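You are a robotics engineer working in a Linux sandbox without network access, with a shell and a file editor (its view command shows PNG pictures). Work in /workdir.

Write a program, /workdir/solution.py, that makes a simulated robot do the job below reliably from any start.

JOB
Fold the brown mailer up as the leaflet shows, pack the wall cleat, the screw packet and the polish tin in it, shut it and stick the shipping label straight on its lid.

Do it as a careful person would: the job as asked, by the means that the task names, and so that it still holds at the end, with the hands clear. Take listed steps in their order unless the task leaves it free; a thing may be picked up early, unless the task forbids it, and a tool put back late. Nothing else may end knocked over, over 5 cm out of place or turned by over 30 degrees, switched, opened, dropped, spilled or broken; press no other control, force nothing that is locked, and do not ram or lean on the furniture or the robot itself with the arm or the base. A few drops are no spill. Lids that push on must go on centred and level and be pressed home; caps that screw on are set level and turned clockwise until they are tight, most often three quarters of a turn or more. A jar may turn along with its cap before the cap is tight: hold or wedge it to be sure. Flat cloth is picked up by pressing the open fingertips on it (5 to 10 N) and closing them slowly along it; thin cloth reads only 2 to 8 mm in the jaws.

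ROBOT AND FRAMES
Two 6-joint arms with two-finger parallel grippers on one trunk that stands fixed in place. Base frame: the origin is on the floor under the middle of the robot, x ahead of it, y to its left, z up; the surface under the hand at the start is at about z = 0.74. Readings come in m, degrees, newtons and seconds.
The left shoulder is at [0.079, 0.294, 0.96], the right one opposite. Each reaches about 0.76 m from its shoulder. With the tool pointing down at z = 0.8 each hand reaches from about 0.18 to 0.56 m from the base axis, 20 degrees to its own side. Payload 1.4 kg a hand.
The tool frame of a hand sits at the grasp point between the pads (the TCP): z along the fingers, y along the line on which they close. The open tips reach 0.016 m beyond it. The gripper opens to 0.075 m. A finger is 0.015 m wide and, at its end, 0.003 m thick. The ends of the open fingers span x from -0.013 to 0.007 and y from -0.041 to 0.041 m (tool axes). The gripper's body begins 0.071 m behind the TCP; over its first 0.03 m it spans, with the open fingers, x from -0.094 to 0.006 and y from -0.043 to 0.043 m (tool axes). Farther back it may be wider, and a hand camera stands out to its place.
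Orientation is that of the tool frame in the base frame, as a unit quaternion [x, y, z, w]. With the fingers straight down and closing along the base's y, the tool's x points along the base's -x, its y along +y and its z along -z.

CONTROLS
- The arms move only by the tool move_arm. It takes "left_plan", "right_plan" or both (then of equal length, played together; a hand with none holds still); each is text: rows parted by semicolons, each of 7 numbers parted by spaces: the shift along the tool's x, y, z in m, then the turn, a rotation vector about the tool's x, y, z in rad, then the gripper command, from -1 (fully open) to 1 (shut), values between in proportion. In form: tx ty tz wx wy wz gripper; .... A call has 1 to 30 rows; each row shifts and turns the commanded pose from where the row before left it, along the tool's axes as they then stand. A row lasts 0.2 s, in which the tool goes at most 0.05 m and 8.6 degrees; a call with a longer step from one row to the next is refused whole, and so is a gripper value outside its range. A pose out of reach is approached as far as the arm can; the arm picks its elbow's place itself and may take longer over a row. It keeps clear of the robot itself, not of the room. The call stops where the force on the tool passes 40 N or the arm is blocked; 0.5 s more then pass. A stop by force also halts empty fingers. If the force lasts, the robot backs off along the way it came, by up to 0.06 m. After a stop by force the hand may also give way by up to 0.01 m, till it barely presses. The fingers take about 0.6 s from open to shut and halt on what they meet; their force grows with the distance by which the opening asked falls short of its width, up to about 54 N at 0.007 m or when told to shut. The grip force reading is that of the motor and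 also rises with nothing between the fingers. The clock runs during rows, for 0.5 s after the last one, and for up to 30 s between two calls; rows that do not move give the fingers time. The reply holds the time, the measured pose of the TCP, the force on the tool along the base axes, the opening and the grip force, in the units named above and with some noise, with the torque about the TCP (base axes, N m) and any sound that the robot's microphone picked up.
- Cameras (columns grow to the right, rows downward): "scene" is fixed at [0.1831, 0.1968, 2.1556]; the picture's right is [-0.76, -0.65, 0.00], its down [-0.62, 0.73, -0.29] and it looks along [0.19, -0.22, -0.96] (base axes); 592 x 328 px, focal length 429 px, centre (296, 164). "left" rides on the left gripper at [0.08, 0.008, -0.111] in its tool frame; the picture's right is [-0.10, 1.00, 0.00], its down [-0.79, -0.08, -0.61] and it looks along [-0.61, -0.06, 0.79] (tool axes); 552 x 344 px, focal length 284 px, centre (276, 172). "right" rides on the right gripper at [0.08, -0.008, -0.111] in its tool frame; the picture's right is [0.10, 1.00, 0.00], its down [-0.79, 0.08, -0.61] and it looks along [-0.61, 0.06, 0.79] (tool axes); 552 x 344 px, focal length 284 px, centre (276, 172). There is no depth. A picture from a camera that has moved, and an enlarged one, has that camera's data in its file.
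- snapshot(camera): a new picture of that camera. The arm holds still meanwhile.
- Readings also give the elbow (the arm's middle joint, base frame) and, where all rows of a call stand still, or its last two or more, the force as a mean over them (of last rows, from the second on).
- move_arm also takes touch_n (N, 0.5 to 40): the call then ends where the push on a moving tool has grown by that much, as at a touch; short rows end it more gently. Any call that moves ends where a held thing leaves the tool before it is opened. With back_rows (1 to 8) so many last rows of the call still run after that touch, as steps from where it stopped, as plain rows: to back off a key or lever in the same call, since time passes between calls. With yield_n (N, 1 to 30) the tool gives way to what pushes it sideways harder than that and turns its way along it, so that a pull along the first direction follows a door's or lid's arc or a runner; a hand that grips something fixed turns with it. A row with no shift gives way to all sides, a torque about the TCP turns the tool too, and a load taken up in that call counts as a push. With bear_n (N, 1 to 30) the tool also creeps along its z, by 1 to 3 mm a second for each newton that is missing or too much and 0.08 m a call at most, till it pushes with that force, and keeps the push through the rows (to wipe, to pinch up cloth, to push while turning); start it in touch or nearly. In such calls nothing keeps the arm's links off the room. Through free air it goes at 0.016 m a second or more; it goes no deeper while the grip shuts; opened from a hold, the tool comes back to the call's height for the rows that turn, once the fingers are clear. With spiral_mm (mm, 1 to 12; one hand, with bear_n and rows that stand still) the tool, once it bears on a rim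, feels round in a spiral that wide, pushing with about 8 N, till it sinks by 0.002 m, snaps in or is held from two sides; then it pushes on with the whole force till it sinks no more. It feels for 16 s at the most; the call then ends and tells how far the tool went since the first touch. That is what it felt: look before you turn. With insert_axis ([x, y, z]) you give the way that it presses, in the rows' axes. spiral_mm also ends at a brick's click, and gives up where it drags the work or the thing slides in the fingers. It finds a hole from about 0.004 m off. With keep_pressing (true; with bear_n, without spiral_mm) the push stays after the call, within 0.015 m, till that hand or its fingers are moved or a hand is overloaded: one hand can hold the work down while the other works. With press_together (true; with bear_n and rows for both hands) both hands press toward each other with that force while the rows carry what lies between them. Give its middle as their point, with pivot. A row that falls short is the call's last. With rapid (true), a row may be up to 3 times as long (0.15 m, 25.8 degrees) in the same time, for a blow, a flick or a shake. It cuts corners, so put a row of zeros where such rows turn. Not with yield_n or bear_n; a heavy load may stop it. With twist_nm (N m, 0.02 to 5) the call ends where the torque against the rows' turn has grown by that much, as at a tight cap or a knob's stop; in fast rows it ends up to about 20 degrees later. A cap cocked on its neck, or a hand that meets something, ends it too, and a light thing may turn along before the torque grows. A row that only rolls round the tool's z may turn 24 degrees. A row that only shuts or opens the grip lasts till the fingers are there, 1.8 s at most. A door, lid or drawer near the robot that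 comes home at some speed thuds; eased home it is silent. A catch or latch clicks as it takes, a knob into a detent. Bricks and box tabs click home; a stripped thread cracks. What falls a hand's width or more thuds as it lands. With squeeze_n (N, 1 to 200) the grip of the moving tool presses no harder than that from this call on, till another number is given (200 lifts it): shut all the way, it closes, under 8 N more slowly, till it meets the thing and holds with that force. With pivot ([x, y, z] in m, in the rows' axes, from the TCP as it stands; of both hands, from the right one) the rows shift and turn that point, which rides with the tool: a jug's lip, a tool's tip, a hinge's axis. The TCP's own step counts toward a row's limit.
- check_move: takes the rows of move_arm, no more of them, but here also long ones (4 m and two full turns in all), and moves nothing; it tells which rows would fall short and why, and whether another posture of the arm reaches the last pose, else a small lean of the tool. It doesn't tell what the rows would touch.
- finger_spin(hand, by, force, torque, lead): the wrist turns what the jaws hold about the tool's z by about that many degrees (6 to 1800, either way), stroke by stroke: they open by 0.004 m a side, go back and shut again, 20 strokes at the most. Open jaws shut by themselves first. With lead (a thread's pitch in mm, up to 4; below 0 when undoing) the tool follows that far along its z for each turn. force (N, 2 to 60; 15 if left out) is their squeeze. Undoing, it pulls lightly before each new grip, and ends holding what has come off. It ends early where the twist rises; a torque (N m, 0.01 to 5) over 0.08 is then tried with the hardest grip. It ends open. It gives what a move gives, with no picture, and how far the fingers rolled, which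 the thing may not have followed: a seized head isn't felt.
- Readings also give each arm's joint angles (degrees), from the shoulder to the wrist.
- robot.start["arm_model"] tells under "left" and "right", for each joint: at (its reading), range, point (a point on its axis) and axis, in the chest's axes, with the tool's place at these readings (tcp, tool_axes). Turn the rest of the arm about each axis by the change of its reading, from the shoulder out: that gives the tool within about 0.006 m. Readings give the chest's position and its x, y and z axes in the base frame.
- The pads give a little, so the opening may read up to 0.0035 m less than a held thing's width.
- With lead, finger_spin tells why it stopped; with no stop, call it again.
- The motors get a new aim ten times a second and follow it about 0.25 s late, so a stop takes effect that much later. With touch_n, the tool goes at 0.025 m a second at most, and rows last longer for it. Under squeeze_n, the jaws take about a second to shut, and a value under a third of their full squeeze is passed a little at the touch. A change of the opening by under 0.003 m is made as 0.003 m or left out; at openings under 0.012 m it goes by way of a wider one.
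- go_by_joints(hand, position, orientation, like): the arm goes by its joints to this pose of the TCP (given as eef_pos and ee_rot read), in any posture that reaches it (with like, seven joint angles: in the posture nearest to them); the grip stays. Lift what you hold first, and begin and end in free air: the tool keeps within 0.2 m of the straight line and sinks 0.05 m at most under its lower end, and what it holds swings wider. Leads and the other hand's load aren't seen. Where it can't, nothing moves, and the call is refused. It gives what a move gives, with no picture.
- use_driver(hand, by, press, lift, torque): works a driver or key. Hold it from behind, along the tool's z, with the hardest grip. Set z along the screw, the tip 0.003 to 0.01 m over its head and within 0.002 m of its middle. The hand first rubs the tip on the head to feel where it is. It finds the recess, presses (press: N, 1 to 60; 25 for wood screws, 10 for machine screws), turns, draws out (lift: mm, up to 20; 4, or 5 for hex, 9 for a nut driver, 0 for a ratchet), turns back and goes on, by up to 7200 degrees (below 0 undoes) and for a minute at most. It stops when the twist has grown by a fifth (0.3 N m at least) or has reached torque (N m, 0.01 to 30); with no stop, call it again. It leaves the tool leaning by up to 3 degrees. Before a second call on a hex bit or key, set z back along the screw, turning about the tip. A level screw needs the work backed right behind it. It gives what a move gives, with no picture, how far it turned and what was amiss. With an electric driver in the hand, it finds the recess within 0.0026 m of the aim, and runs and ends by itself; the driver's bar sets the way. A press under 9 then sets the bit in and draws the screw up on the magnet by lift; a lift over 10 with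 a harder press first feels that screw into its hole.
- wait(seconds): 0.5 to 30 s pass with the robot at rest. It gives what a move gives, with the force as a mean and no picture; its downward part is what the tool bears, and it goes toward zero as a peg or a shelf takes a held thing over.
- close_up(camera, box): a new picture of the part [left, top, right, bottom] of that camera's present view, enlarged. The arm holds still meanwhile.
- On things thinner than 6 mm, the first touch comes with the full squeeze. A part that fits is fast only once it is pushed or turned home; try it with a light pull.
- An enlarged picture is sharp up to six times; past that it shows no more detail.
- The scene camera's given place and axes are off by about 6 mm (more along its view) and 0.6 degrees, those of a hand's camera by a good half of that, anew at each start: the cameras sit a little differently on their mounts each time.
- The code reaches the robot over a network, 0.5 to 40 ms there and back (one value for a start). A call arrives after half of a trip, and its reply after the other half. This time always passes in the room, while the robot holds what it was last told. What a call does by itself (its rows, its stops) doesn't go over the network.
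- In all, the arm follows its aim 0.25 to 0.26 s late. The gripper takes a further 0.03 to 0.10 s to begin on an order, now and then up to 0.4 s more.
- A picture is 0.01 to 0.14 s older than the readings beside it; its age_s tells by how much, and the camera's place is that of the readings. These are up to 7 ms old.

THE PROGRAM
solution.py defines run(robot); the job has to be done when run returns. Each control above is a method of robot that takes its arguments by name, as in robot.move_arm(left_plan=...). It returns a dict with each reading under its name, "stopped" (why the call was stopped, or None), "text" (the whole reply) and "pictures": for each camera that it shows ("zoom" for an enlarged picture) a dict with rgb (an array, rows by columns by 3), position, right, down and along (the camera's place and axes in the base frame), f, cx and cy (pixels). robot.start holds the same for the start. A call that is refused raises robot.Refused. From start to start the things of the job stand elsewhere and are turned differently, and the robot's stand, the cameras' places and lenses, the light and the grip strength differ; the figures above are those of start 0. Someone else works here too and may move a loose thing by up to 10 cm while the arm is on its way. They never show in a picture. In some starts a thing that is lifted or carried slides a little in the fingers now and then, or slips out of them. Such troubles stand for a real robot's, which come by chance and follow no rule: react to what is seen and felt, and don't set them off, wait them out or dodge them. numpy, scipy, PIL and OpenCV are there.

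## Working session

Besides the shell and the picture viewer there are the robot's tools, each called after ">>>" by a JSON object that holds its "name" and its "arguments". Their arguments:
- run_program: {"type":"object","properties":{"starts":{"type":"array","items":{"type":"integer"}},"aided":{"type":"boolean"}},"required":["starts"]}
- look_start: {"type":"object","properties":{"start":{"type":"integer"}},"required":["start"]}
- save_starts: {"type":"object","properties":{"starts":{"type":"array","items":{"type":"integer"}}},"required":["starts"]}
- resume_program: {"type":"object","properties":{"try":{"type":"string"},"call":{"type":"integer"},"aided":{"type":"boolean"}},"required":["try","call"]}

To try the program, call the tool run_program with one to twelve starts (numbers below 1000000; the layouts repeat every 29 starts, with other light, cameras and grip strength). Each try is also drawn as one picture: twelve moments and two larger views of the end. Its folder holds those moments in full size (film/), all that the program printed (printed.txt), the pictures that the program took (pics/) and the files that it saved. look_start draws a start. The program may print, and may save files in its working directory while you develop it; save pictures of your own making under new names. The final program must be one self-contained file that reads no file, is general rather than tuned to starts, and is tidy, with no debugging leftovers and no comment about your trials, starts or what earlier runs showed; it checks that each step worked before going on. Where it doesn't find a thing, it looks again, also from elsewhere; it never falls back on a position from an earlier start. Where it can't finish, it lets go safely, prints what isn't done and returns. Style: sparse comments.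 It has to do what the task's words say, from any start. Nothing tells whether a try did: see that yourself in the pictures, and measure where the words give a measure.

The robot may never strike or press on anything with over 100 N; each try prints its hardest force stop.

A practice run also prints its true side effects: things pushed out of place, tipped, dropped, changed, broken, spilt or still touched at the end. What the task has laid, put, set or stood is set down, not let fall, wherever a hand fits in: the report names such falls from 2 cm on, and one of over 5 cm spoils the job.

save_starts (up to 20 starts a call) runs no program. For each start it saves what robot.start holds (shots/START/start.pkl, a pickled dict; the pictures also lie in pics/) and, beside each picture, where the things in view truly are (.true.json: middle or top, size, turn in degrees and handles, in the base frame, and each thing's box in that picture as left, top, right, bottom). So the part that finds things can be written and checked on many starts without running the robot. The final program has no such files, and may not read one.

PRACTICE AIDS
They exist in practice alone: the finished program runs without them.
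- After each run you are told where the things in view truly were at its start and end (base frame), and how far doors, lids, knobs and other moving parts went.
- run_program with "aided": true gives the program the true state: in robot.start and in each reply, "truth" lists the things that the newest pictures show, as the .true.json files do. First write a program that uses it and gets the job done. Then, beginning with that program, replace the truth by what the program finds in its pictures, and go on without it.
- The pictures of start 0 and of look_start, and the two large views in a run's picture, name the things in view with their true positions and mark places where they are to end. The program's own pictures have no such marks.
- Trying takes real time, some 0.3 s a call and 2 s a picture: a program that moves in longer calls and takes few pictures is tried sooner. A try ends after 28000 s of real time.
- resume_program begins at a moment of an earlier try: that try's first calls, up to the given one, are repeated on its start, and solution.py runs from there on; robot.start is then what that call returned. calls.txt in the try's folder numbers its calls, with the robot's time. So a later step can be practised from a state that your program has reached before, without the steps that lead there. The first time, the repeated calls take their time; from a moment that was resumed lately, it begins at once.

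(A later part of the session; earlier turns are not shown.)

```bash
cd /workdir && wc -l src/*.py && cat src/d_xlabel.py | head -120
```

```text
   116 src/a_geom.py
   113 src/b_arm.py
   134 src/c_mailer.py
   212 src/d_vision.py
    59 src/d_wares.py
   107 src/d_xlabel.py
   252 src/e_rig.py
   118 src/f_calib.py
   170 src/f_plan.py
   416 src/g_fold.py
   303 src/h_pack.py
   106 src/i_shut.py
   171 src/j_label.py
   252 src/k_job.py
     2 src/x1.py
     2 src/x2.py
    17 src/x3.py
    14 src/x4.py
    50 src/x5.py
    32 src/x_base.py
   103 src/x_dev.py
  2749 total


LABEL = vec(92, 100) * MM
FEEDER = vec((-60, -31), (60, -31), (60, 91), (-60, 91)) * MM
FEEDER_TOP = TABLE + 0.075


def rectangle(size):
    return vec((-1, -1), (1, -1), (1, 1), (-1, 1)) * size / 2


def unprinted(view, at):
    """The picture's brightness with fine print at this place wiped out."""
    width = 2 * int(4 * MM * view.f / norm(at - view.T[:3, 3])) + 3
    return cv2.morphologyEx(view.light, cv2.MORPH_CLOSE, np.ones((width, width), np.uint8))


def find_label(view, bench):
    """Best match for a white, printed label on a dark feeder on the mat: its pose, with y into the feeder."""
    step, half = 3 * MM, 46
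    low = vec(bench.front, bench.right) - half * step
    pixels = view.project(grid(low, vec(bench.back, (bench.left + bench.right) / 2) + half * step, step, FEEDER_TOP))
    light = np.log(view.sample(view.light, pixels, 60) + 10).astype(np.float32)
    white = cv2.morphologyEx(light, cv2.MORPH_CLOSE, np.ones((5, 5), np.uint8))
    green = view.sample(view.green, pixels, 0) > 0.06
    grey = ~green & (view.sample(view.warm, pixels, 1) < 0.09)

    def mean(image, shape):
        return cv2.matchTemplate(np.float32(image), shape / shape.sum(), cv2.TM_CCORR)

    best = (-np.inf, None)
    for yaw in range(-134, -45, 4):
        label, body, both, around = (stencil(outlines, yaw, step, half) for outlines in (
            [rectangle(LABEL - 0.006)], [FEEDER * 0.95], [rectangle(LABEL + 0.008)], [FEEDER * 1.25]))
        rest = body * (1 - both)
        match = ((mean(white, label) - mean(white, rest)) * np.minimum(mean(white - light, label) / 0.08, 1)
                 * mean(grey, label) * mean(grey, rest) ** 2 * mean(green, around * (1 - body) * (1 - both)))
        _, score, _, spot = cv2.minMaxLoc(match)
        if score > best[0]:
            best = (score, pose(turn(EZ, yaw), (*(low + (vec(*spot) + half) * step), FEEDER_TOP)))
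    return best[1]


def fit_label(views, start, sd, spans=(8, 4, 2, 1.5)):
    """Fits a flat label's pose to its edges (spans in mm); also the share of the edges that fit."""
    corners = flat(rectangle(LABEL))
    points = np.concatenate([np.linspace(a, b, 22)[1:-1] for a, b in zip(corners, np.roll(corners, -1, 0))])
    out = np.repeat([-EY, EX, EY, -EX], 20, 0)
    images = [unprinted(view, start[:3, 3]) for view in views]
    x = np.zeros(6)
    for span in spans:
        T, found = start @ nudge(x * sd), []
        for view, image in zip(views, images):
            s = np.arange(-span - 1, span + 1.01, 0.25)
            line = view.sample(image, view.project(apply(T, points[:, None] + s[:, None] * MM * out[:, None])))
            drop = np.nan_to_num(line[:, :-8] - line[:, 8:]).clip(0)
            peak = (drop * (drop > 0.7 * drop.max(1)[:, None])) ** 2
            offset = peak @ s[4:-4] / (peak.sum(1) + 1e-9)
            ok = drop.max(1) > 0.1 * np.nan_to_num(line).max(1) + 1
            found.append((view, view.rays(view.project(apply(T, points + offset[:, None] * MM * out)))[ok], ok))

        def misfit(x):
            back, r = inv(start @ nudge(x * sd)), []
            for view, rays, ok in found:
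                eye, d = apply(back, view.T[:3, 3]), rays @ back[:3, :3].T
                r.append(((eye - d * eye[2] / d[:, 2:] - points[ok]) * out[ok]).sum(1) / MM)
            return np.concatenate(r)

        x = least_squares(lambda x: np.r_[misfit(x) / (0.2 * span), x], x, loss='cauchy').x
    return start @ nudge(x * sd), (np.abs(misfit(x)) < 1.2).sum() / len(points) / len(views)


class Bench:
    """The free part of the table, up to the leaflet's foot, and the label on its feeder."""

    def __init__(self, views):
        step, low = 5 * MM, vec(0.1, -0.95)
        ground = grid(low, (1.15, 0.75), step, TABLE)
        mat, paper = np.zeros(ground.shape[:2], bool), np.ones(ground.shape[:2], bool)
        for view in views:
            pixels = view.project(ground)
            mat |= view.sample(view.green, pixels, 0) > 0.07
            paper &= (view.sample(view.light, pixels, 0) > 1.35 * MAT.mean()) & (view.sample(view.warm, pixels, 1) < 0.08)
        mat = cv2.morphologyEx(np.uint8(mat), cv2.MORPH_OPEN, np.ones((3, 3), np.uint8))
        x, y = ground[..., 0], ground[..., 1]
        mat &= np.abs(y - (y * mat).sum() / (mat.sum() + 1)) < 0.65
        xs, ys = x[0, mat.sum(0) > 15], y[mat.sum(1) > 15, 0]
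        if len(xs) < 50 or len(ys) < 50:
            raise Trouble('the table is not to be seen')
        self.front, self.right, self.left = xs[0], ys[0], ys[-1]
        paper &= (x > self.front + 0.35) & (x < xs[-1]) & (y > self.right + 0.02) & (y < self.left - 0.02)
        count, parts, stats, _ = cv2.connectedComponentsWithStats(np.uint8(paper))
        self.back = x[parts == 1 + stats[1:, cv2.CC_STAT_AREA].argmax()].min() if count > 1 else xs[-1]
        self.label, self.items, self.sightings = None, {}, {}

    def holds(self, place):
        return self.front - 0.02 < place[0, 3] < self.back + 0.2 and self.right < place[1, 3] < self.left + 0.02

    def clearance(self, centres, radii):
        """The least room between spheres and the feeder, the leaflet and what stands on either side of the table."""
        x, y, z = centres.T
        rooms = [self.back + 0.35 * (z - TABLE) - x, y - self.right + 0.025,
                 np.max([self.left + 0.05 - y, self.front - 0.02 - x, z - np.where(x > 0.55, 1.0, 0.89)], 0)]
        if self.label is not None:
            p = apply(inv(self.label), centres)
            rooms.append(np.hypot(distance_to(FEEDER, p[:, :2]), p[:, 2].clip(0)))
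        return (np.min(rooms, 0) - radii).min()
```

```bash
cd /workdir && cat src/h_pack.py
```

```text
# ---------------------------------------------------------------- sliding, carrying and packing

SURE = 0.7  # how well a shape must fit for an item to count as found
BERTHS = {'wall cleat': (0, 36, 90, 21), 'screw packet': (-44, -14, 90, 0), 'polish tin': (38, -25, 0, 0)}
# where fingertips may bear on the flat blank (mm); on small panels far apart they turn it best
HOLDS = both_sides([(130, -100), (140, 0), (210, 0), (130, 100), (122, 205), (45, 294), (50, -100)])
PRESSES = {15: 0, 3: 0.4, 27: 0.6}  # leans of the fingers and how unwelcome each is


def following(rig, hand, points, mailer=None, presses=PRESSES):
    """The longest run of poses, all leaning alike, that sets a hand's shut fingertips on these points; and its merit."""
    points = list(itertools.takewhile(lambda point: point[0] > rig.bench.front + 0.015, points))
    best = ([], -2)
    for yaw, (lean, cost) in itertools.product((-20, -50, 10, -80), presses.items()):
        poses = [tool(leaning(SIDE[hand] * yaw, lean), point, CORNER) for point in points]
        rooms = list(itertools.takewhile(lambda room: room > 7, (rig.ease(hand, T, mailer, 0) for T in poses)))
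        merit = min(rooms + [36]) / 12 - cost if rooms else -2
        if len(rooms) / 2 + merit > len(best[0]) / 2 + best[1]:
            best = (poses[:len(rooms)], merit)
    return best


def shove(rig, paths, lead, mailer=None):
    """Bears on what is under the fingertips at the start of their paths and draws it along; the soft arms need a lead."""
    def dragging(hand, A, B):
        way = B[:3, 3] - A[:3, 3]
        way /= max(norm(way), 6 * MM)
        return shifted(rig.arm[hand].pushing(shifted(B, way * lead), 4 * (0.9 * way - EZ), CORNER), EZ * extra[hand][2] + deeper)

    extra, deeper = {}, -EZ * 3 * MM
    for hand, path in paths.items():
        travel(rig, hand, shifted(path[0], EZ * 0.04), mailer, 0)
        extra[hand] = settle(rig, hand, shifted(path[0], EZ * 0.008), 0)
    bear_down(rig, {hand: path[0] for hand, path in paths.items()}, extra, 4)
    dbg_note('shove', len(paths['left']), *[((apply(rig.where(h), TIP) - apply(p[0], TIP)) * 1000, rig.force(h), round(np.degrees(np.arccos(-p[0][2, 2])))) for h, p in paths.items()])
    rig.move({hand: [shifted(rig.goal(hand), deeper)] + [dragging(hand, A, B) for A, B in zip(path, path[1:])]
              for hand, path in paths.items()}, step=0.011, rest=1)
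    dbg_note('  end', *[((apply(rig.where(h), TIP) - apply(p[-1], TIP)) * 1000, rig.force(h)) for h, p in paths.items()])
    rig.move({hand: [shifted(rig.where(hand), EZ * 0.06)] for hand in paths}, step=0.015)
    for hand in paths:
        travel(rig, hand, parked(hand), mailer, JAW)


def steer_blank(rig, route):
    """Slides the flat blank with a fingertip of each hand along as much of a route as they can follow."""
    runs = {hand: [(hold, *following(rig, hand, [apply(T, vec(*hold, 3) * MM) for T in route])) for hold in HOLDS]
            for hand in HANDS}
    best = (-np.inf, None)
    for (a, left, merit), (b, right, other) in itertools.product(*runs.values()):
        span = norm(np.subtract(a, b))
        score = min(merit, other) + min(span, 380) / 50
        if span > 200 and score + min(len(left), len(right)) / 2 > best[0]:
            stages = list(itertools.takewhile(lambda poses: apart(rig, *poses) > 30, zip(left, right)))
            if len(stages) > 1 and score + len(stages) / 2 > best[0]:
                best = (score + len(stages) / 2, stages)
                dbg_spots = (a, b)
    if best[1] is None:
        raise Trouble('the hands do not reach the blank to slide it')
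    dbg_note('steer', dbg_spots, len(best[1]), len(route), route[len(best[1]) - 1][:2, 3] * 1000, heading(route[len(best[1]) - 1]))
    shove(rig, dict(zip(HANDS, zip(*best[1]))), 19 * MM)


def draw_blank(rig, mailer, place):
    """Slides the blank by both ears of its raised back wall."""
    sides = [Side(rig, mailer, hand) for hand in HANDS]
    for side in sides:
        far = norm((side.at(100, 60, 0) - rig.arm[side.hand].base)[:2])
        pinch_ear(side, mailer.angles['back'], (22, 38), np.interp(far, (0.41, 0.51), (0, 32)))
    slide(rig, mailer, place, *HANDS)
    for side in sides:
        let_go(side)
    rig.move({hand: [parked(hand)] for hand in HANDS})


def between(start, end):
    count = 3 + int(norm(gap(start, end) * (1, 1, 0, 0, 0, 0.1)) / 0.015)
    return [blend(start, end, t) for t in np.linspace(0, 1, count)]


def push_box(rig, mailer, place):
    """Clamps the shut box between the fingertips of both hands and slides it to a place."""
    def clamp(*stages, **options):
        def on(side, u, z, force=0):
            T = side.tip(side.facing(18, 28 if side.hand == 'right' else 8), u, 0, z)
            return rig.arm[side.hand].pushing(T, side.mailer.way(-side.s * force, 0)), 0

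        rig.move({hand: [on(Side(rig, Mailer(at), hand), *stage) for at, *stage in stages] for hand in HANDS}, **options)
        dbg_note('clamp', *[(tipat(rig, Mailer(stages[-1][0]), h), rig.force(h)) for h in HANDS])

    start = mailer.place
    clamp((start, 150, 110), (start, 125, 38), rest=1)
    clamp((start, 108, 38), (start, 108, 38, 7), step=0.006, rest=2)
    clamp(*[(at, 108, 38, 7) for at in between(start, place)], step=0.01, swing=3, rest=2)
    clamp((place, 125, 38), (place, 150, 110), step=0.015)
    rig.move({hand: [(parked(hand), JAW)] for hand in HANDS})


def move_box(rig, mailer, place):
    side = Side(rig, mailer, 'right')
    grip_wall(side)
    slide(rig, mailer, place, 'right')
    let_go(side, 0.04, 0.085)
    side.go(parked('right'))


def locate_items(rig, names, mailer):
    """Finds items from above or with the left hand's camera, which moves on while one stays hidden."""
    bench, missing = rig.bench, list(names)
    for aside in (vec(0, 0, 0), vec(-0.01, -0.14, 0.01), vec(0.07, 0.04, 0), vec(-0.06, 0.02, 0)):
        travel(rig, 'left', shifted(parked('left'), aside), mailer, JAW)
        views = [rig.look('left'), rig.look('scene')]
        for name in list(missing):
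            place, fit = max((find_item(view, name, bench) for view in views), key=lambda found: found[1])
            dbg_item(rig, name, place, fit)
            if fit > SURE:
                if norm(place[:3, 3] - bench.sightings.get(name, 0)) > 0.006:  # else a closer look may know better
                    bench.items[name], bench.sightings[name] = place, place[:3, 3]
                bench.left = max(bench.left, footprint(name, place)[:, 1].max() + 0.01)  # the table's edge may be hidden
                missing.remove(name)
        if not missing:
            return
    raise Trouble(f'the {missing[0]} is not to be seen')


def look_closely(rig, name, T, mailer):
    """Looks at an item from above a pose of the left hand, and tells whether it showed."""
    place = rig.bench.items[name]
    views = [shifted(T, EZ * 0.07 + T[:3, 0] * back) for back in (0.025, 0, -0.025)]
    travel(rig, 'left', max(views, key=lambda view: min(rig.arm['left'].room(view), 2)), mailer, JAW)
    seen, fit = find_item(rig.look('left'), name, rig.bench)
    dbg_item(rig, name, seen, fit)
    if fit > SURE:
        rig.bench.items[name] = seen
        if norm(seen[:3, 3] - place[:3, 3]) > 0.015:
            raise Trouble(f'the {name} is no longer where it was')
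    return fit > SURE


def lower_round(rig, name, T, jaw):
    """Brings the open fingers down round an item, stepping aside where one lands on it; returns their shift from T."""
    extra = settle(rig, 'left', shifted(T, EZ * 0.022), jaw, 3 * MM)
    for _ in range(3):
        for height in (12, 7, 3):
            rig.go('left', shifted(T, extra + EZ * height * MM), step=0.006, rest=2)
            dbg_note('  lower', height, (apply(rig.where('left'), TIP) - apply(T, TIP)) * 1000, rig.force('left'), np.cross(T[:3, 1], EZ) @ rig.reply['left_ft_torque'])
            if rig.force('left')[2] > 12:
                break
        else:
            return extra
        blocked = np.sign(np.cross(T[:3, 1], EZ) @ rig.reply['left_ft_torque'])
        rig.go('left', shifted(T, extra + EZ * 0.022), step=0.01)
        extra = extra + T[:3, 1] * blocked * 6 * MM
        rig.go('left', shifted(T, extra + EZ * 0.022), rest=1)
    raise Trouble(f'the fingers do not get down round the {name}')


def pick(rig, name, T, mailer):
    """Grips an item with the left hand, whose pose T is set right by a last look and returned."""
    width, before = ITEMS[name][0] * MM, rig.bench.items[name]
    if not look_closely(rig, name, T, mailer):
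        raise Trouble(f'the {name} does not show from close by')
    place, ground = rig.bench.items[name], Ground(others(rig.bench, name) + lying(mailer))
    twist = 0 if name == 'polish tin' else wrap(heading(place) - heading(before), 180)
    T = tool(turn(EZ, twist) @ T[:3, :3], place[:3, 3] + EZ * MM)
    jaw = min(width + next((play for play in (0.03, 0.025) if grasp_room(rig, name, T, mailer, ground, play) > 20), 0.02), JAW)
    extra = lower_round(rig, name, T, jaw)
    for roll in (0, 4, -4):  # a finger that is off the table slides up the cleat's bevel
        bear_down(rig, {'left': about(apply(T, TIP), T[:3, 0], roll) @ T}, {'left': extra}, 3.5)
        dbg_note('low', (apply(rig.where('left'), TIP) - apply(T, TIP)) * 1000, rig.force('left'))
        if apply(rig.where('left'), TIP)[2] > TABLE + 0.006:
            raise Trouble(f'the fingers do not get down round the {name}')
        rig.go('left', (rig.goal('left'), 0), rest=6, squeeze_n=30)
        dbg_note('held', rig.width('left') * 1000)
        if not is_held(rig, name):
            break
        if rig.width('left') > width - 3 * MM:
            rig.laden = True
            return T
        rig.go('left', (rig.goal('left'), jaw), rest=3)
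    raise Trouble(f'the {name} is not firmly in the fingers')


def is_held(rig, name):
    return rig.grip['left'] == 1 and -8 < rig.width('left') / MM - ITEMS[name][0] < 3


def set_down(rig, name, T, mailer):
    travel(rig, 'left', shifted(T, EZ * 0.035), mailer)
    extra = settle(rig, 'left', shifted(T, EZ * 0.012), 0, 3 * MM)
    rig.go('left', shifted(T, extra + EZ * 2 * MM), step=0.005, rest=1)
    dbg_note('set', (apply(rig.where('left'), TIP) - apply(T, TIP)) * 1000, rig.force('left'))
    rig.laden = False
    rig.go('left', (rig.goal('left'), ITEMS[name][0] * MM + 0.016), rest=3, squeeze_n=200)
    rig.go('left', shifted(T, extra + EZ * 0.06), step=0.015)


def carry(rig, name, grasp, mailer, goal=None):
    """Takes an item to a place on the table or, with no place given, into the box; failing that, back."""
    T = pick(rig, name, grasp[0], mailer)
    try:
        rig.go('left', shifted(T, EZ * 0.01), shifted(T, EZ * 0.035), step=0.012)
        if goal is None:
            put_in(rig, mailer, name, grasp[1])
        else:
            set_down(rig, name, tool(leaning(heading(goal) - 90, grasp[1]), goal[:3, 3] + EZ * MM), mailer)
    except Trouble:
        if is_held(rig, name):
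            rig.go('left', shifted(rig.where('left'), EZ * (0.03 if goal is not None else 0.09)), step=0.015)
            set_down(rig, name, T, mailer)
        raise


def astride_far(rig, name):
    """The pose in which the left hand, leaning far out, has an item between its fingers; and the item's width there."""
    place = rig.bench.items[name]
    out = place[:3, 3] - rig.arm['left'].base
    outward = np.degrees(np.arctan2(out[1], out[0]))
    ways = [(heading(place) + 90 * k, ITEMS[name][1 - k % 2] * MM) for k in range(4)]
    yaw, width = min((way for way in ways if way[1] < JAW - 3 * MM), key=lambda way: abs(wrap(way[0] - outward)))
    return tool(leaning(outward if name == 'polish tin' else yaw, 42), place[:3, 3] + EZ * 4 * MM, CORNER), width


def haul(rig, name, shifts, mailer):
    """Draws an item in by its sides. One finger comes down first and pushes it into line with the jaws."""
    look_closely(rig, name, astride_far(rig, name)[0], mailer)
    T, width = astride_far(rig, name)
    if rig.arm['left'].room(rig.arm['left'].eased(T)) < 2:
        raise Trouble(f'the left hand does not reach the {name}')
    across = T[:3, 1]
    tilted = about(apply(T, TIP + EY * JAW / 2), np.cross(EZ, across), 15) @ T
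    travel(rig, 'left', shifted(tilted, across * 6 * MM + EZ * 0.05), mailer, JAW)
    extra = settle(rig, 'left', shifted(tilted, across * 6 * MM + EZ * 0.02), JAW)
    path = [shifted(tilted, across * 6 * MM), shifted(tilted, -across * 9 * MM), shifted(T, -across * 9 * MM)]
    rig.go('left', *[shifted(stage, extra) for stage in path], step=0.005, swing=3, rest=1)
    dbg_note('astride', (apply(rig.where('left'), TIP) - apply(T, TIP)) * 1000, rig.force('left'))
    rig.go('left', (rig.goal('left'), 0), rest=6, squeeze_n=30)
    dbg_note('held', rig.width('left') * 1000, width * 1000)
    if abs(rig.width('left') - width) > 6 * MM:
        raise Trouble(f'the {name} is not between the fingers')
    start = shifted(rig.goal('left'), across * 9 * MM)
    rig.go('left', *[shifted(start, shift) for shift in shifts], step=0.012, rest=1)
    rig.go('left', (rig.goal('left'), JAW), rest=3, squeeze_n=200)
    rig.go('left', shifted(rig.goal('left'), EZ * 0.06), step=0.015)
    travel(rig, 'left', parked('left'), mailer, JAW)


def rearrange(rig, mailer, name, grasp, goal):
    """Carries an item to a place or, with no grasp, drags it by some shifts."""
    dbg_note('stage', name, goal[:2, 3] * 1000 if grasp else goal[-1] * 1000)
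    if grasp:
        return carry(rig, name, grasp, mailer, goal)

    def pressing():
        runs = []
        for share in (0, -0.3, 0.3) if name == 'wall cleat' else (0,):
            spot = apply(rig.bench.items[name], vec(0, share * ITEMS[name][1] * MM, THICK))
            path, merit = following(rig, 'left', spot + [np.zeros(3), *goal], mailer, PRESSES | {39: 1.4})
            runs += [(len(path) + merit - 13 * abs(share), path)] * (len(path) > 1)
        return max(runs, key=lambda run: run[0], default=(0, None))[1]

    if path := pressing():
        look_closely(rig, name, path[0], mailer)
    if path := pressing():
        return shove(rig, {'left': path}, 8 * MM, mailer)
    haul(rig, name, goal, mailer)


def put_in(rig, mailer, name, lean):
    x, y, yaw, tilt = BERTHS[name]
    level = mailer.place[:3, :3] @ leaning(90 - yaw, lean)
    R = turn(mailer.way(1, 0), tilt) @ level
    width = ITEMS[name][0]

    def raised(z):
        return tool(R, mailer.at(x, y - z * np.tan(np.radians(tilt)), 3 + z + width / 2 * sind(tilt)))

    gate, rim = tool(level, mailer.at(-250, -20, 120)), shifted(raised(105), mailer.way(-70, -10) * MM)
    travel(rig, 'left', gate, mailer)
    rig.go('left', rim, raised(95), step=0.03, rest=1)
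    extra = settle(rig, 'left', raised(28), 0)
    rig.go('left', shifted(raised(2), extra), step=0.007, rest=1)
    dbg_note('down', tipat(rig, mailer, 'left'), rig.force('left'), extra * 1000, rig.width('left') * 1000)
    rig.laden = False
    rig.go('left', (shifted(raised(2), extra), (width + 6 + tilt / 4) * MM), rest=3, squeeze_n=200)
    rig.go('left', shifted(raised(25), extra), step=0.01)
    rig.go('left', raised(95), rim, gate, step=0.03)
    travel(rig, 'left', parked('left'), mailer, JAW)


def share_in_box(view, mailer, name):
    """How much of an item's face the camera sees on the box's floor."""
    step = 2 * MM
    floor = apply(mailer.place, grid((-0.095, -0.062), (0.095, 0.062), step, THICK))
    area = cv2.contourArea(np.float32(item_outline(name)[:, :2]))
    return view.sample(np.float32(item_mask(view, name)), view.project(floor), 0).sum() * step ** 2 / area


def is_packed(rig, mailer, name):
    share = share_in_box(rig.zoom(rim_points(mailer)[RIM_PANEL == 0], 0.04), mailer, name)
    dbg_note('in box', name, round(share, 2))
    return share > 0.3
```

```bash
cd /workdir && cat src/e_rig.py
```

```text
# ---------------------------------------------------------------- moving

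DOWN = axes(-EZ, -EX)


def leaning(yaw, lean):
    """Hand axes with the fingers leaning toward a heading, closing level and across it."""
    return turn(EZ, yaw) @ turn(EY, -lean) @ DOWN


def grip_for(width):
    return float(np.clip(1 - 2 * width / JAW, -1, 1))


class Rig:
    """The robot in calibrated coordinates."""

    def __init__(self, robot):
        self.robot, self.reply = robot, robot.start
        self.arm = {hand: Arm(hand, robot.start) for hand in HANDS}
        self.aim = {hand: self.read(hand) for hand in HANDS}
        self.grip = dict.fromkeys(HANDS, -1.0)
        self.bench, self.laden, self.clicks, self.halted = None, False, 0, set()
        pictures = robot.start['pictures']
        self.gain = {camera: balance(picture['rgb']) for camera, picture in pictures.items()}
        self.scene = View(pictures['scene'])
        for hand in HANDS:
            self.arm[hand].camera = inv(self.read(hand)) @ View(pictures[hand]).given

    def call(self, control, **arguments):
        reply = getattr(self.robot, control)(**arguments)
        self.clicks += reply['text'].count('click')
        return reply

    def read(self, hand):
        return pose(Rotation.from_quat(self.reply[hand + '_ee_rot']).as_matrix(), self.reply[hand + '_eef_pos'])

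    def where(self, hand):
        return self.arm[hand].to_true(self.read(hand))

    def goal(self, hand):
        return self.arm[hand].to_true(self.aim[hand])

    def force(self, hand):
        return np.array(self.reply.get(hand + '_mean force', self.reply[hand + '_contact_force']))

    def width(self, hand):
        return self.reply[hand + '_grip_width']

    def ease(self, hand, T, mailer=None, jaw=JAW, spare=0):
        """The least of a hand's room to the things about it (mm; they may come nearer by spare) and to its joints' ends."""
        arm = self.arm[hand]
        centres, radii = arm.spheres(T, jaw)
        radii = radii - (np.linalg.norm(centres - T[:3, 3], axis=1) < 0.025 + jaw / 2) * 8 * MM
        trunk = np.maximum(centres[:, 0] - 0.162, centres[:, 2] - 0.862)
        rooms = [(trunk - radii).min(), (centres[:, 2] - radii - TABLE)[2 * len(FINGER):].min()]
        rooms += [thing.clearance(centres, radii) + spare * MM for thing in (mailer, self.bench) if thing]
        return min(min(rooms) / MM, 3 * arm.room(T))

    def move(self, paths, step=0.04, swing=7.5, rest=0, **options):
        """Plays lists of poses, or of (pose, jaw width), one list for each hand."""
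        tracks = {hand: [] for hand in paths}
        last = {hand: self.goal(hand) for hand in paths}
        for k in range(max(map(len, paths.values()))):
            legs, count = {}, 1
            for hand, path in paths.items():
                target = path[min(k, len(path) - 1)]
                if isinstance(target, tuple):
                    target, self.grip[hand] = target[0], grip_for(target[1])
                d = gap(last[hand], target)
                count = max(count, int(np.ceil(max(norm(d[:3]) / step, np.degrees(norm(d[3:])) / swing) - 1e-3)))
                legs[hand] = target
            for hand, target in legs.items():
                arm = self.arm[hand]
                tracks[hand] += [(arm.to_read(arm.eased(blend(last[hand], target, (i + 1) / count))), self.grip[hand])
                                 for i in range(count)]
                last[hand] = target
        for track in tracks.values():
            track += track[-1:] * rest
        self.play(tracks, **options)

    def play(self, tracks, **options):
        jolts = 0
        while any(tracks.values()):
            plans, aim = {}, dict(self.aim)
            for hand, track in tracks.items():
                rows = []
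                for target, grip in track[:30]:
                    d = gap(aim[hand], target)
                    d *= min(1, 0.0495 / (norm(d[:3]) + 1e-9), 0.149 / (norm(d[3:]) + 1e-9))
                    rows.append(' '.join(f'{v:.6f}' for v in (*d, grip)))
                    aim[hand] = aim[hand] @ nudge(d)
                plans[hand + '_plan'] = ';'.join(rows)
            try:
                self.reply = self.call('move_arm', **plans, **options)
            except self.robot.Refused as refusal:
                raise Trouble(f'a move was refused: {refusal}') from None
            self.aim, done, stopped, text = dict(aim), 30, self.reply['stopped'], self.reply['text']
            if stopped or 'out of reach' in text:
                forced = re.search(r'row (\d+) \((\w+) hand\): the force', stopped or '')
                slipped = re.search(r'row (\d+).*left the tool', stopped or '')
                short = re.search(r'out of reach.*?row (\d+).*short by ([\d.]+) m and ([\d.]+)', text)
                for hand in HANDS if forced else tracks:
                    self.aim[hand] = self.read(hand)
                    self.halted.add(hand)
                if forced and forced[2] not in tracks and not jolts and norm(self.force(forced[2])) < 25:
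                    self.play({forced[2]: [(aim[forced[2]], self.grip[forced[2]])] * 3})  # the resting hand takes its hold again
                    jolts, done = 1, int(forced[1]) - 1
                elif slipped and not self.laden:
                    done = int(slipped[1])
                elif short and not stopped and float(short[2]) < 0.013 and float(short[3]) < 8:
                    done = int(short[1])
                else:
                    raise Trouble(stopped or 'a pose was out of reach')
            for track in tracks.values():
                del track[:done]

    def anchor(self):
        """After a stop the commanded pose is known only roughly; a move by the joints sets it anew."""
        for hand in sorted(self.halted):
            T = self.aim[hand]
            try:
                self.reply = self.call('go_by_joints', hand=hand, like=list(self.reply[hand + '_joint angles']),
                                       position=T[:3, 3].tolist(), orientation=Rotation.from_matrix(T[:3, :3]).as_quat().tolist())
            except self.robot.Refused:
                continue
            self.halted.remove(hand)

    def go(self, hand, *path, **options):
        self.move({hand: list(path)}, **options)

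    def pause(self, seconds):
        self.reply = self.call('wait', seconds=seconds)

    def look(self, camera, box=None):
        if box is None:
            picture = self.call('snapshot', camera=camera)['pictures'][camera]
        else:
            picture = self.call('close_up', camera=camera, box=[int(v) for v in box])['pictures']['zoom']
        if self.gain[camera] is None:
            self.gain[camera] = balance(picture['rgb'])
        view = View(picture, self.gain[camera])
        if camera == 'scene':
            view.T = self.scene.T
        else:
            arm = self.arm[camera]
            view.read = view.given @ inv(arm.camera)
            view.hand = arm.to_true(view.read)
            view.T = view.hand @ arm.camera @ arm.mount
        return view

    def zoom(self, points, margin=0.02):
        """An enlarged picture of the scene camera that holds these points."""
        pixels = self.scene.project(points)
        pad = margin * self.scene.f / norm(np.mean(points, 0) - self.scene.T[:3, 3])
        size = self.scene.size
        half = size / 2 * np.clip(((np.ptp(pixels, axis=0) + 2 * pad) / size).max(), 1 / 6, 1)
        middle = np.clip((pixels.min(0) + pixels.max(0)) / 2, half, size - half)
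        return self.look('scene', np.r_[middle - half, middle + half])


def parked(hand):
    return tool(turn(EZ, SIDE[hand] * 5) @ DOWN, (0.27, SIDE[hand] * 0.32, 0.96))


def apart(rig, left, right):
    """The room between the two arms at these poses (mm)."""
    (a, r), (b, s) = rig.arm['left'].spheres(left, 0), rig.arm['right'].spheres(right, 0.01)
    return (np.linalg.norm(a[:, None] - b, axis=2) - r[:, None] - s).min() / MM


def settle(rig, hand, T, jaw, tolerance=2 * MM, extra=(0, 0, 0)):
    """Brings the fingertips to T; returns the shift that makes up for the joints' sag."""
    extra = vec(*extra)
    for _ in range(3):
        rig.go(hand, (shifted(T, extra), jaw), step=0.015, rest=1)
        short = apply(T, TIP) - apply(rig.where(hand), TIP)
        if norm(short) < tolerance:
            break
        extra += 0.8 * short
    return extra


def bear_down(rig, poses, extra, force):
    """Sets hands down at poses on a surface and lowers their shifts until each one bears on it."""
    rig.move({hand: [shifted(T, extra[hand])] for hand, T in poses.items()}, step=0.006)
    for _ in range(5):
        rig.move({hand: [shifted(rig.arm[hand].pushing(T, -EZ * force, CORNER), extra[hand])] for hand, T in poses.items()},
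                 step=0.005, rest=2)
        light = [hand for hand in poses if rig.force(hand)[2] < force + 1.5]
        if not light:
            break
        for hand in light:
            extra[hand] = extra[hand] - EZ * 1.5 * MM


def travel(rig, hand, target, mailer=None, jaw=None):
    """Goes to a pose by the roomiest of a few ways, turning as the joints would."""
    arm, start = rig.arm[hand], rig.goal(hand)
    a, b, shift = arm.inverse(start)[0], arm.inverse(target)[0], target[:3, 3] - start[:3, 3]
    shares = np.linspace(0, 1, 3 + int(max(norm(shift) / 0.03, np.degrees(np.abs(b - a)).max() / 6.5)))[1:]
    line = [pose(arm.forward(a + t * (b - a))[:3, :3], start[:3, 3] + t * shift) for t in shares[:-1]]
    other, best = {OTHER[hand]: rig.goal(OTHER[hand])}, (-np.inf, None)
    for z, (x, y) in itertools.product((0, 0.05), ((0, 0), (0, 0.05), (-0.05, 0.1), (-0.08, 0), (0.05, 0))):
        way = [shifted(T, np.sin(np.pi * t) * vec(x, arm.side * y, z)) for T, t in zip(line, shares)]
        least = min(min(rig.ease(hand, T, mailer), apart(rig, **other, **{hand: T})) for T in way)
        if least > best[0] + 3:
            best = (least, way)
        if least > 30:
            break
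    dbg_travel(hand, best[0])
    rig.go(hand, *[T if jaw is None else (T, jaw) for T in best[1] + [target]], rest=1)


def free_hands(rig, mailer):
    """Opens the fingers a little, backs them out of whatever they were at and brings the hands home."""
    rig.laden = False
    for hand in HANDS:
        for way in (-rig.where(hand)[:3, 2] * 0.06, EZ * 0.06, EZ * 0.1):
            T = rig.where(hand)
            if norm(T[:3, 3] - parked(hand)[:3, 3]) < 0.02:
                break
            try:
                rig.go(hand, (T, min(rig.width(hand) + 0.014, JAW)), rest=2, squeeze_n=200)
                T = shifted(T, way)
                rig.go(hand, T, shifted(T, EZ * max(TABLE + 0.13 - T[2, 3], 0)), step=0.012)
                travel(rig, hand, parked(hand), mailer, JAW)
            except Trouble:
                continue


def observe(rig, mailer, *free):
    """Looks where the mailer lies now and how the named panels stand."""
    def fit(guess):
        view = rig.zoom(np.vstack([rim_points(guess), rim_points(guess.folded(dict.fromkeys(free[:1], 0)))]))
        seen, share = refit([view], guess, free)
        for name in free:
            angle = fold_angle(view, seen, name, range(-100, 51, 5) if name == 'lid' else range(-30, 131, 5))
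            if abs(angle - seen.angles[name]) > 20:
                other = refit([view], seen.folded({name: angle}), free)
                seen, share = other if other[1] > share - 0.04 else (seen, share)
        return seen, share

    seen, share = fit(mailer)
    if share < 0.45:
        guess, _ = find_mailer(rig.look('scene'), mailer, range(-87, 88, 3))
        seen, share = max((seen, share), fit(guess), key=lambda found: found[1])
    dbg_seen(rig, seen, share, free)
    if share < 0.17:
        raise Trouble('the mailer does not look as it should')
    return seen
```

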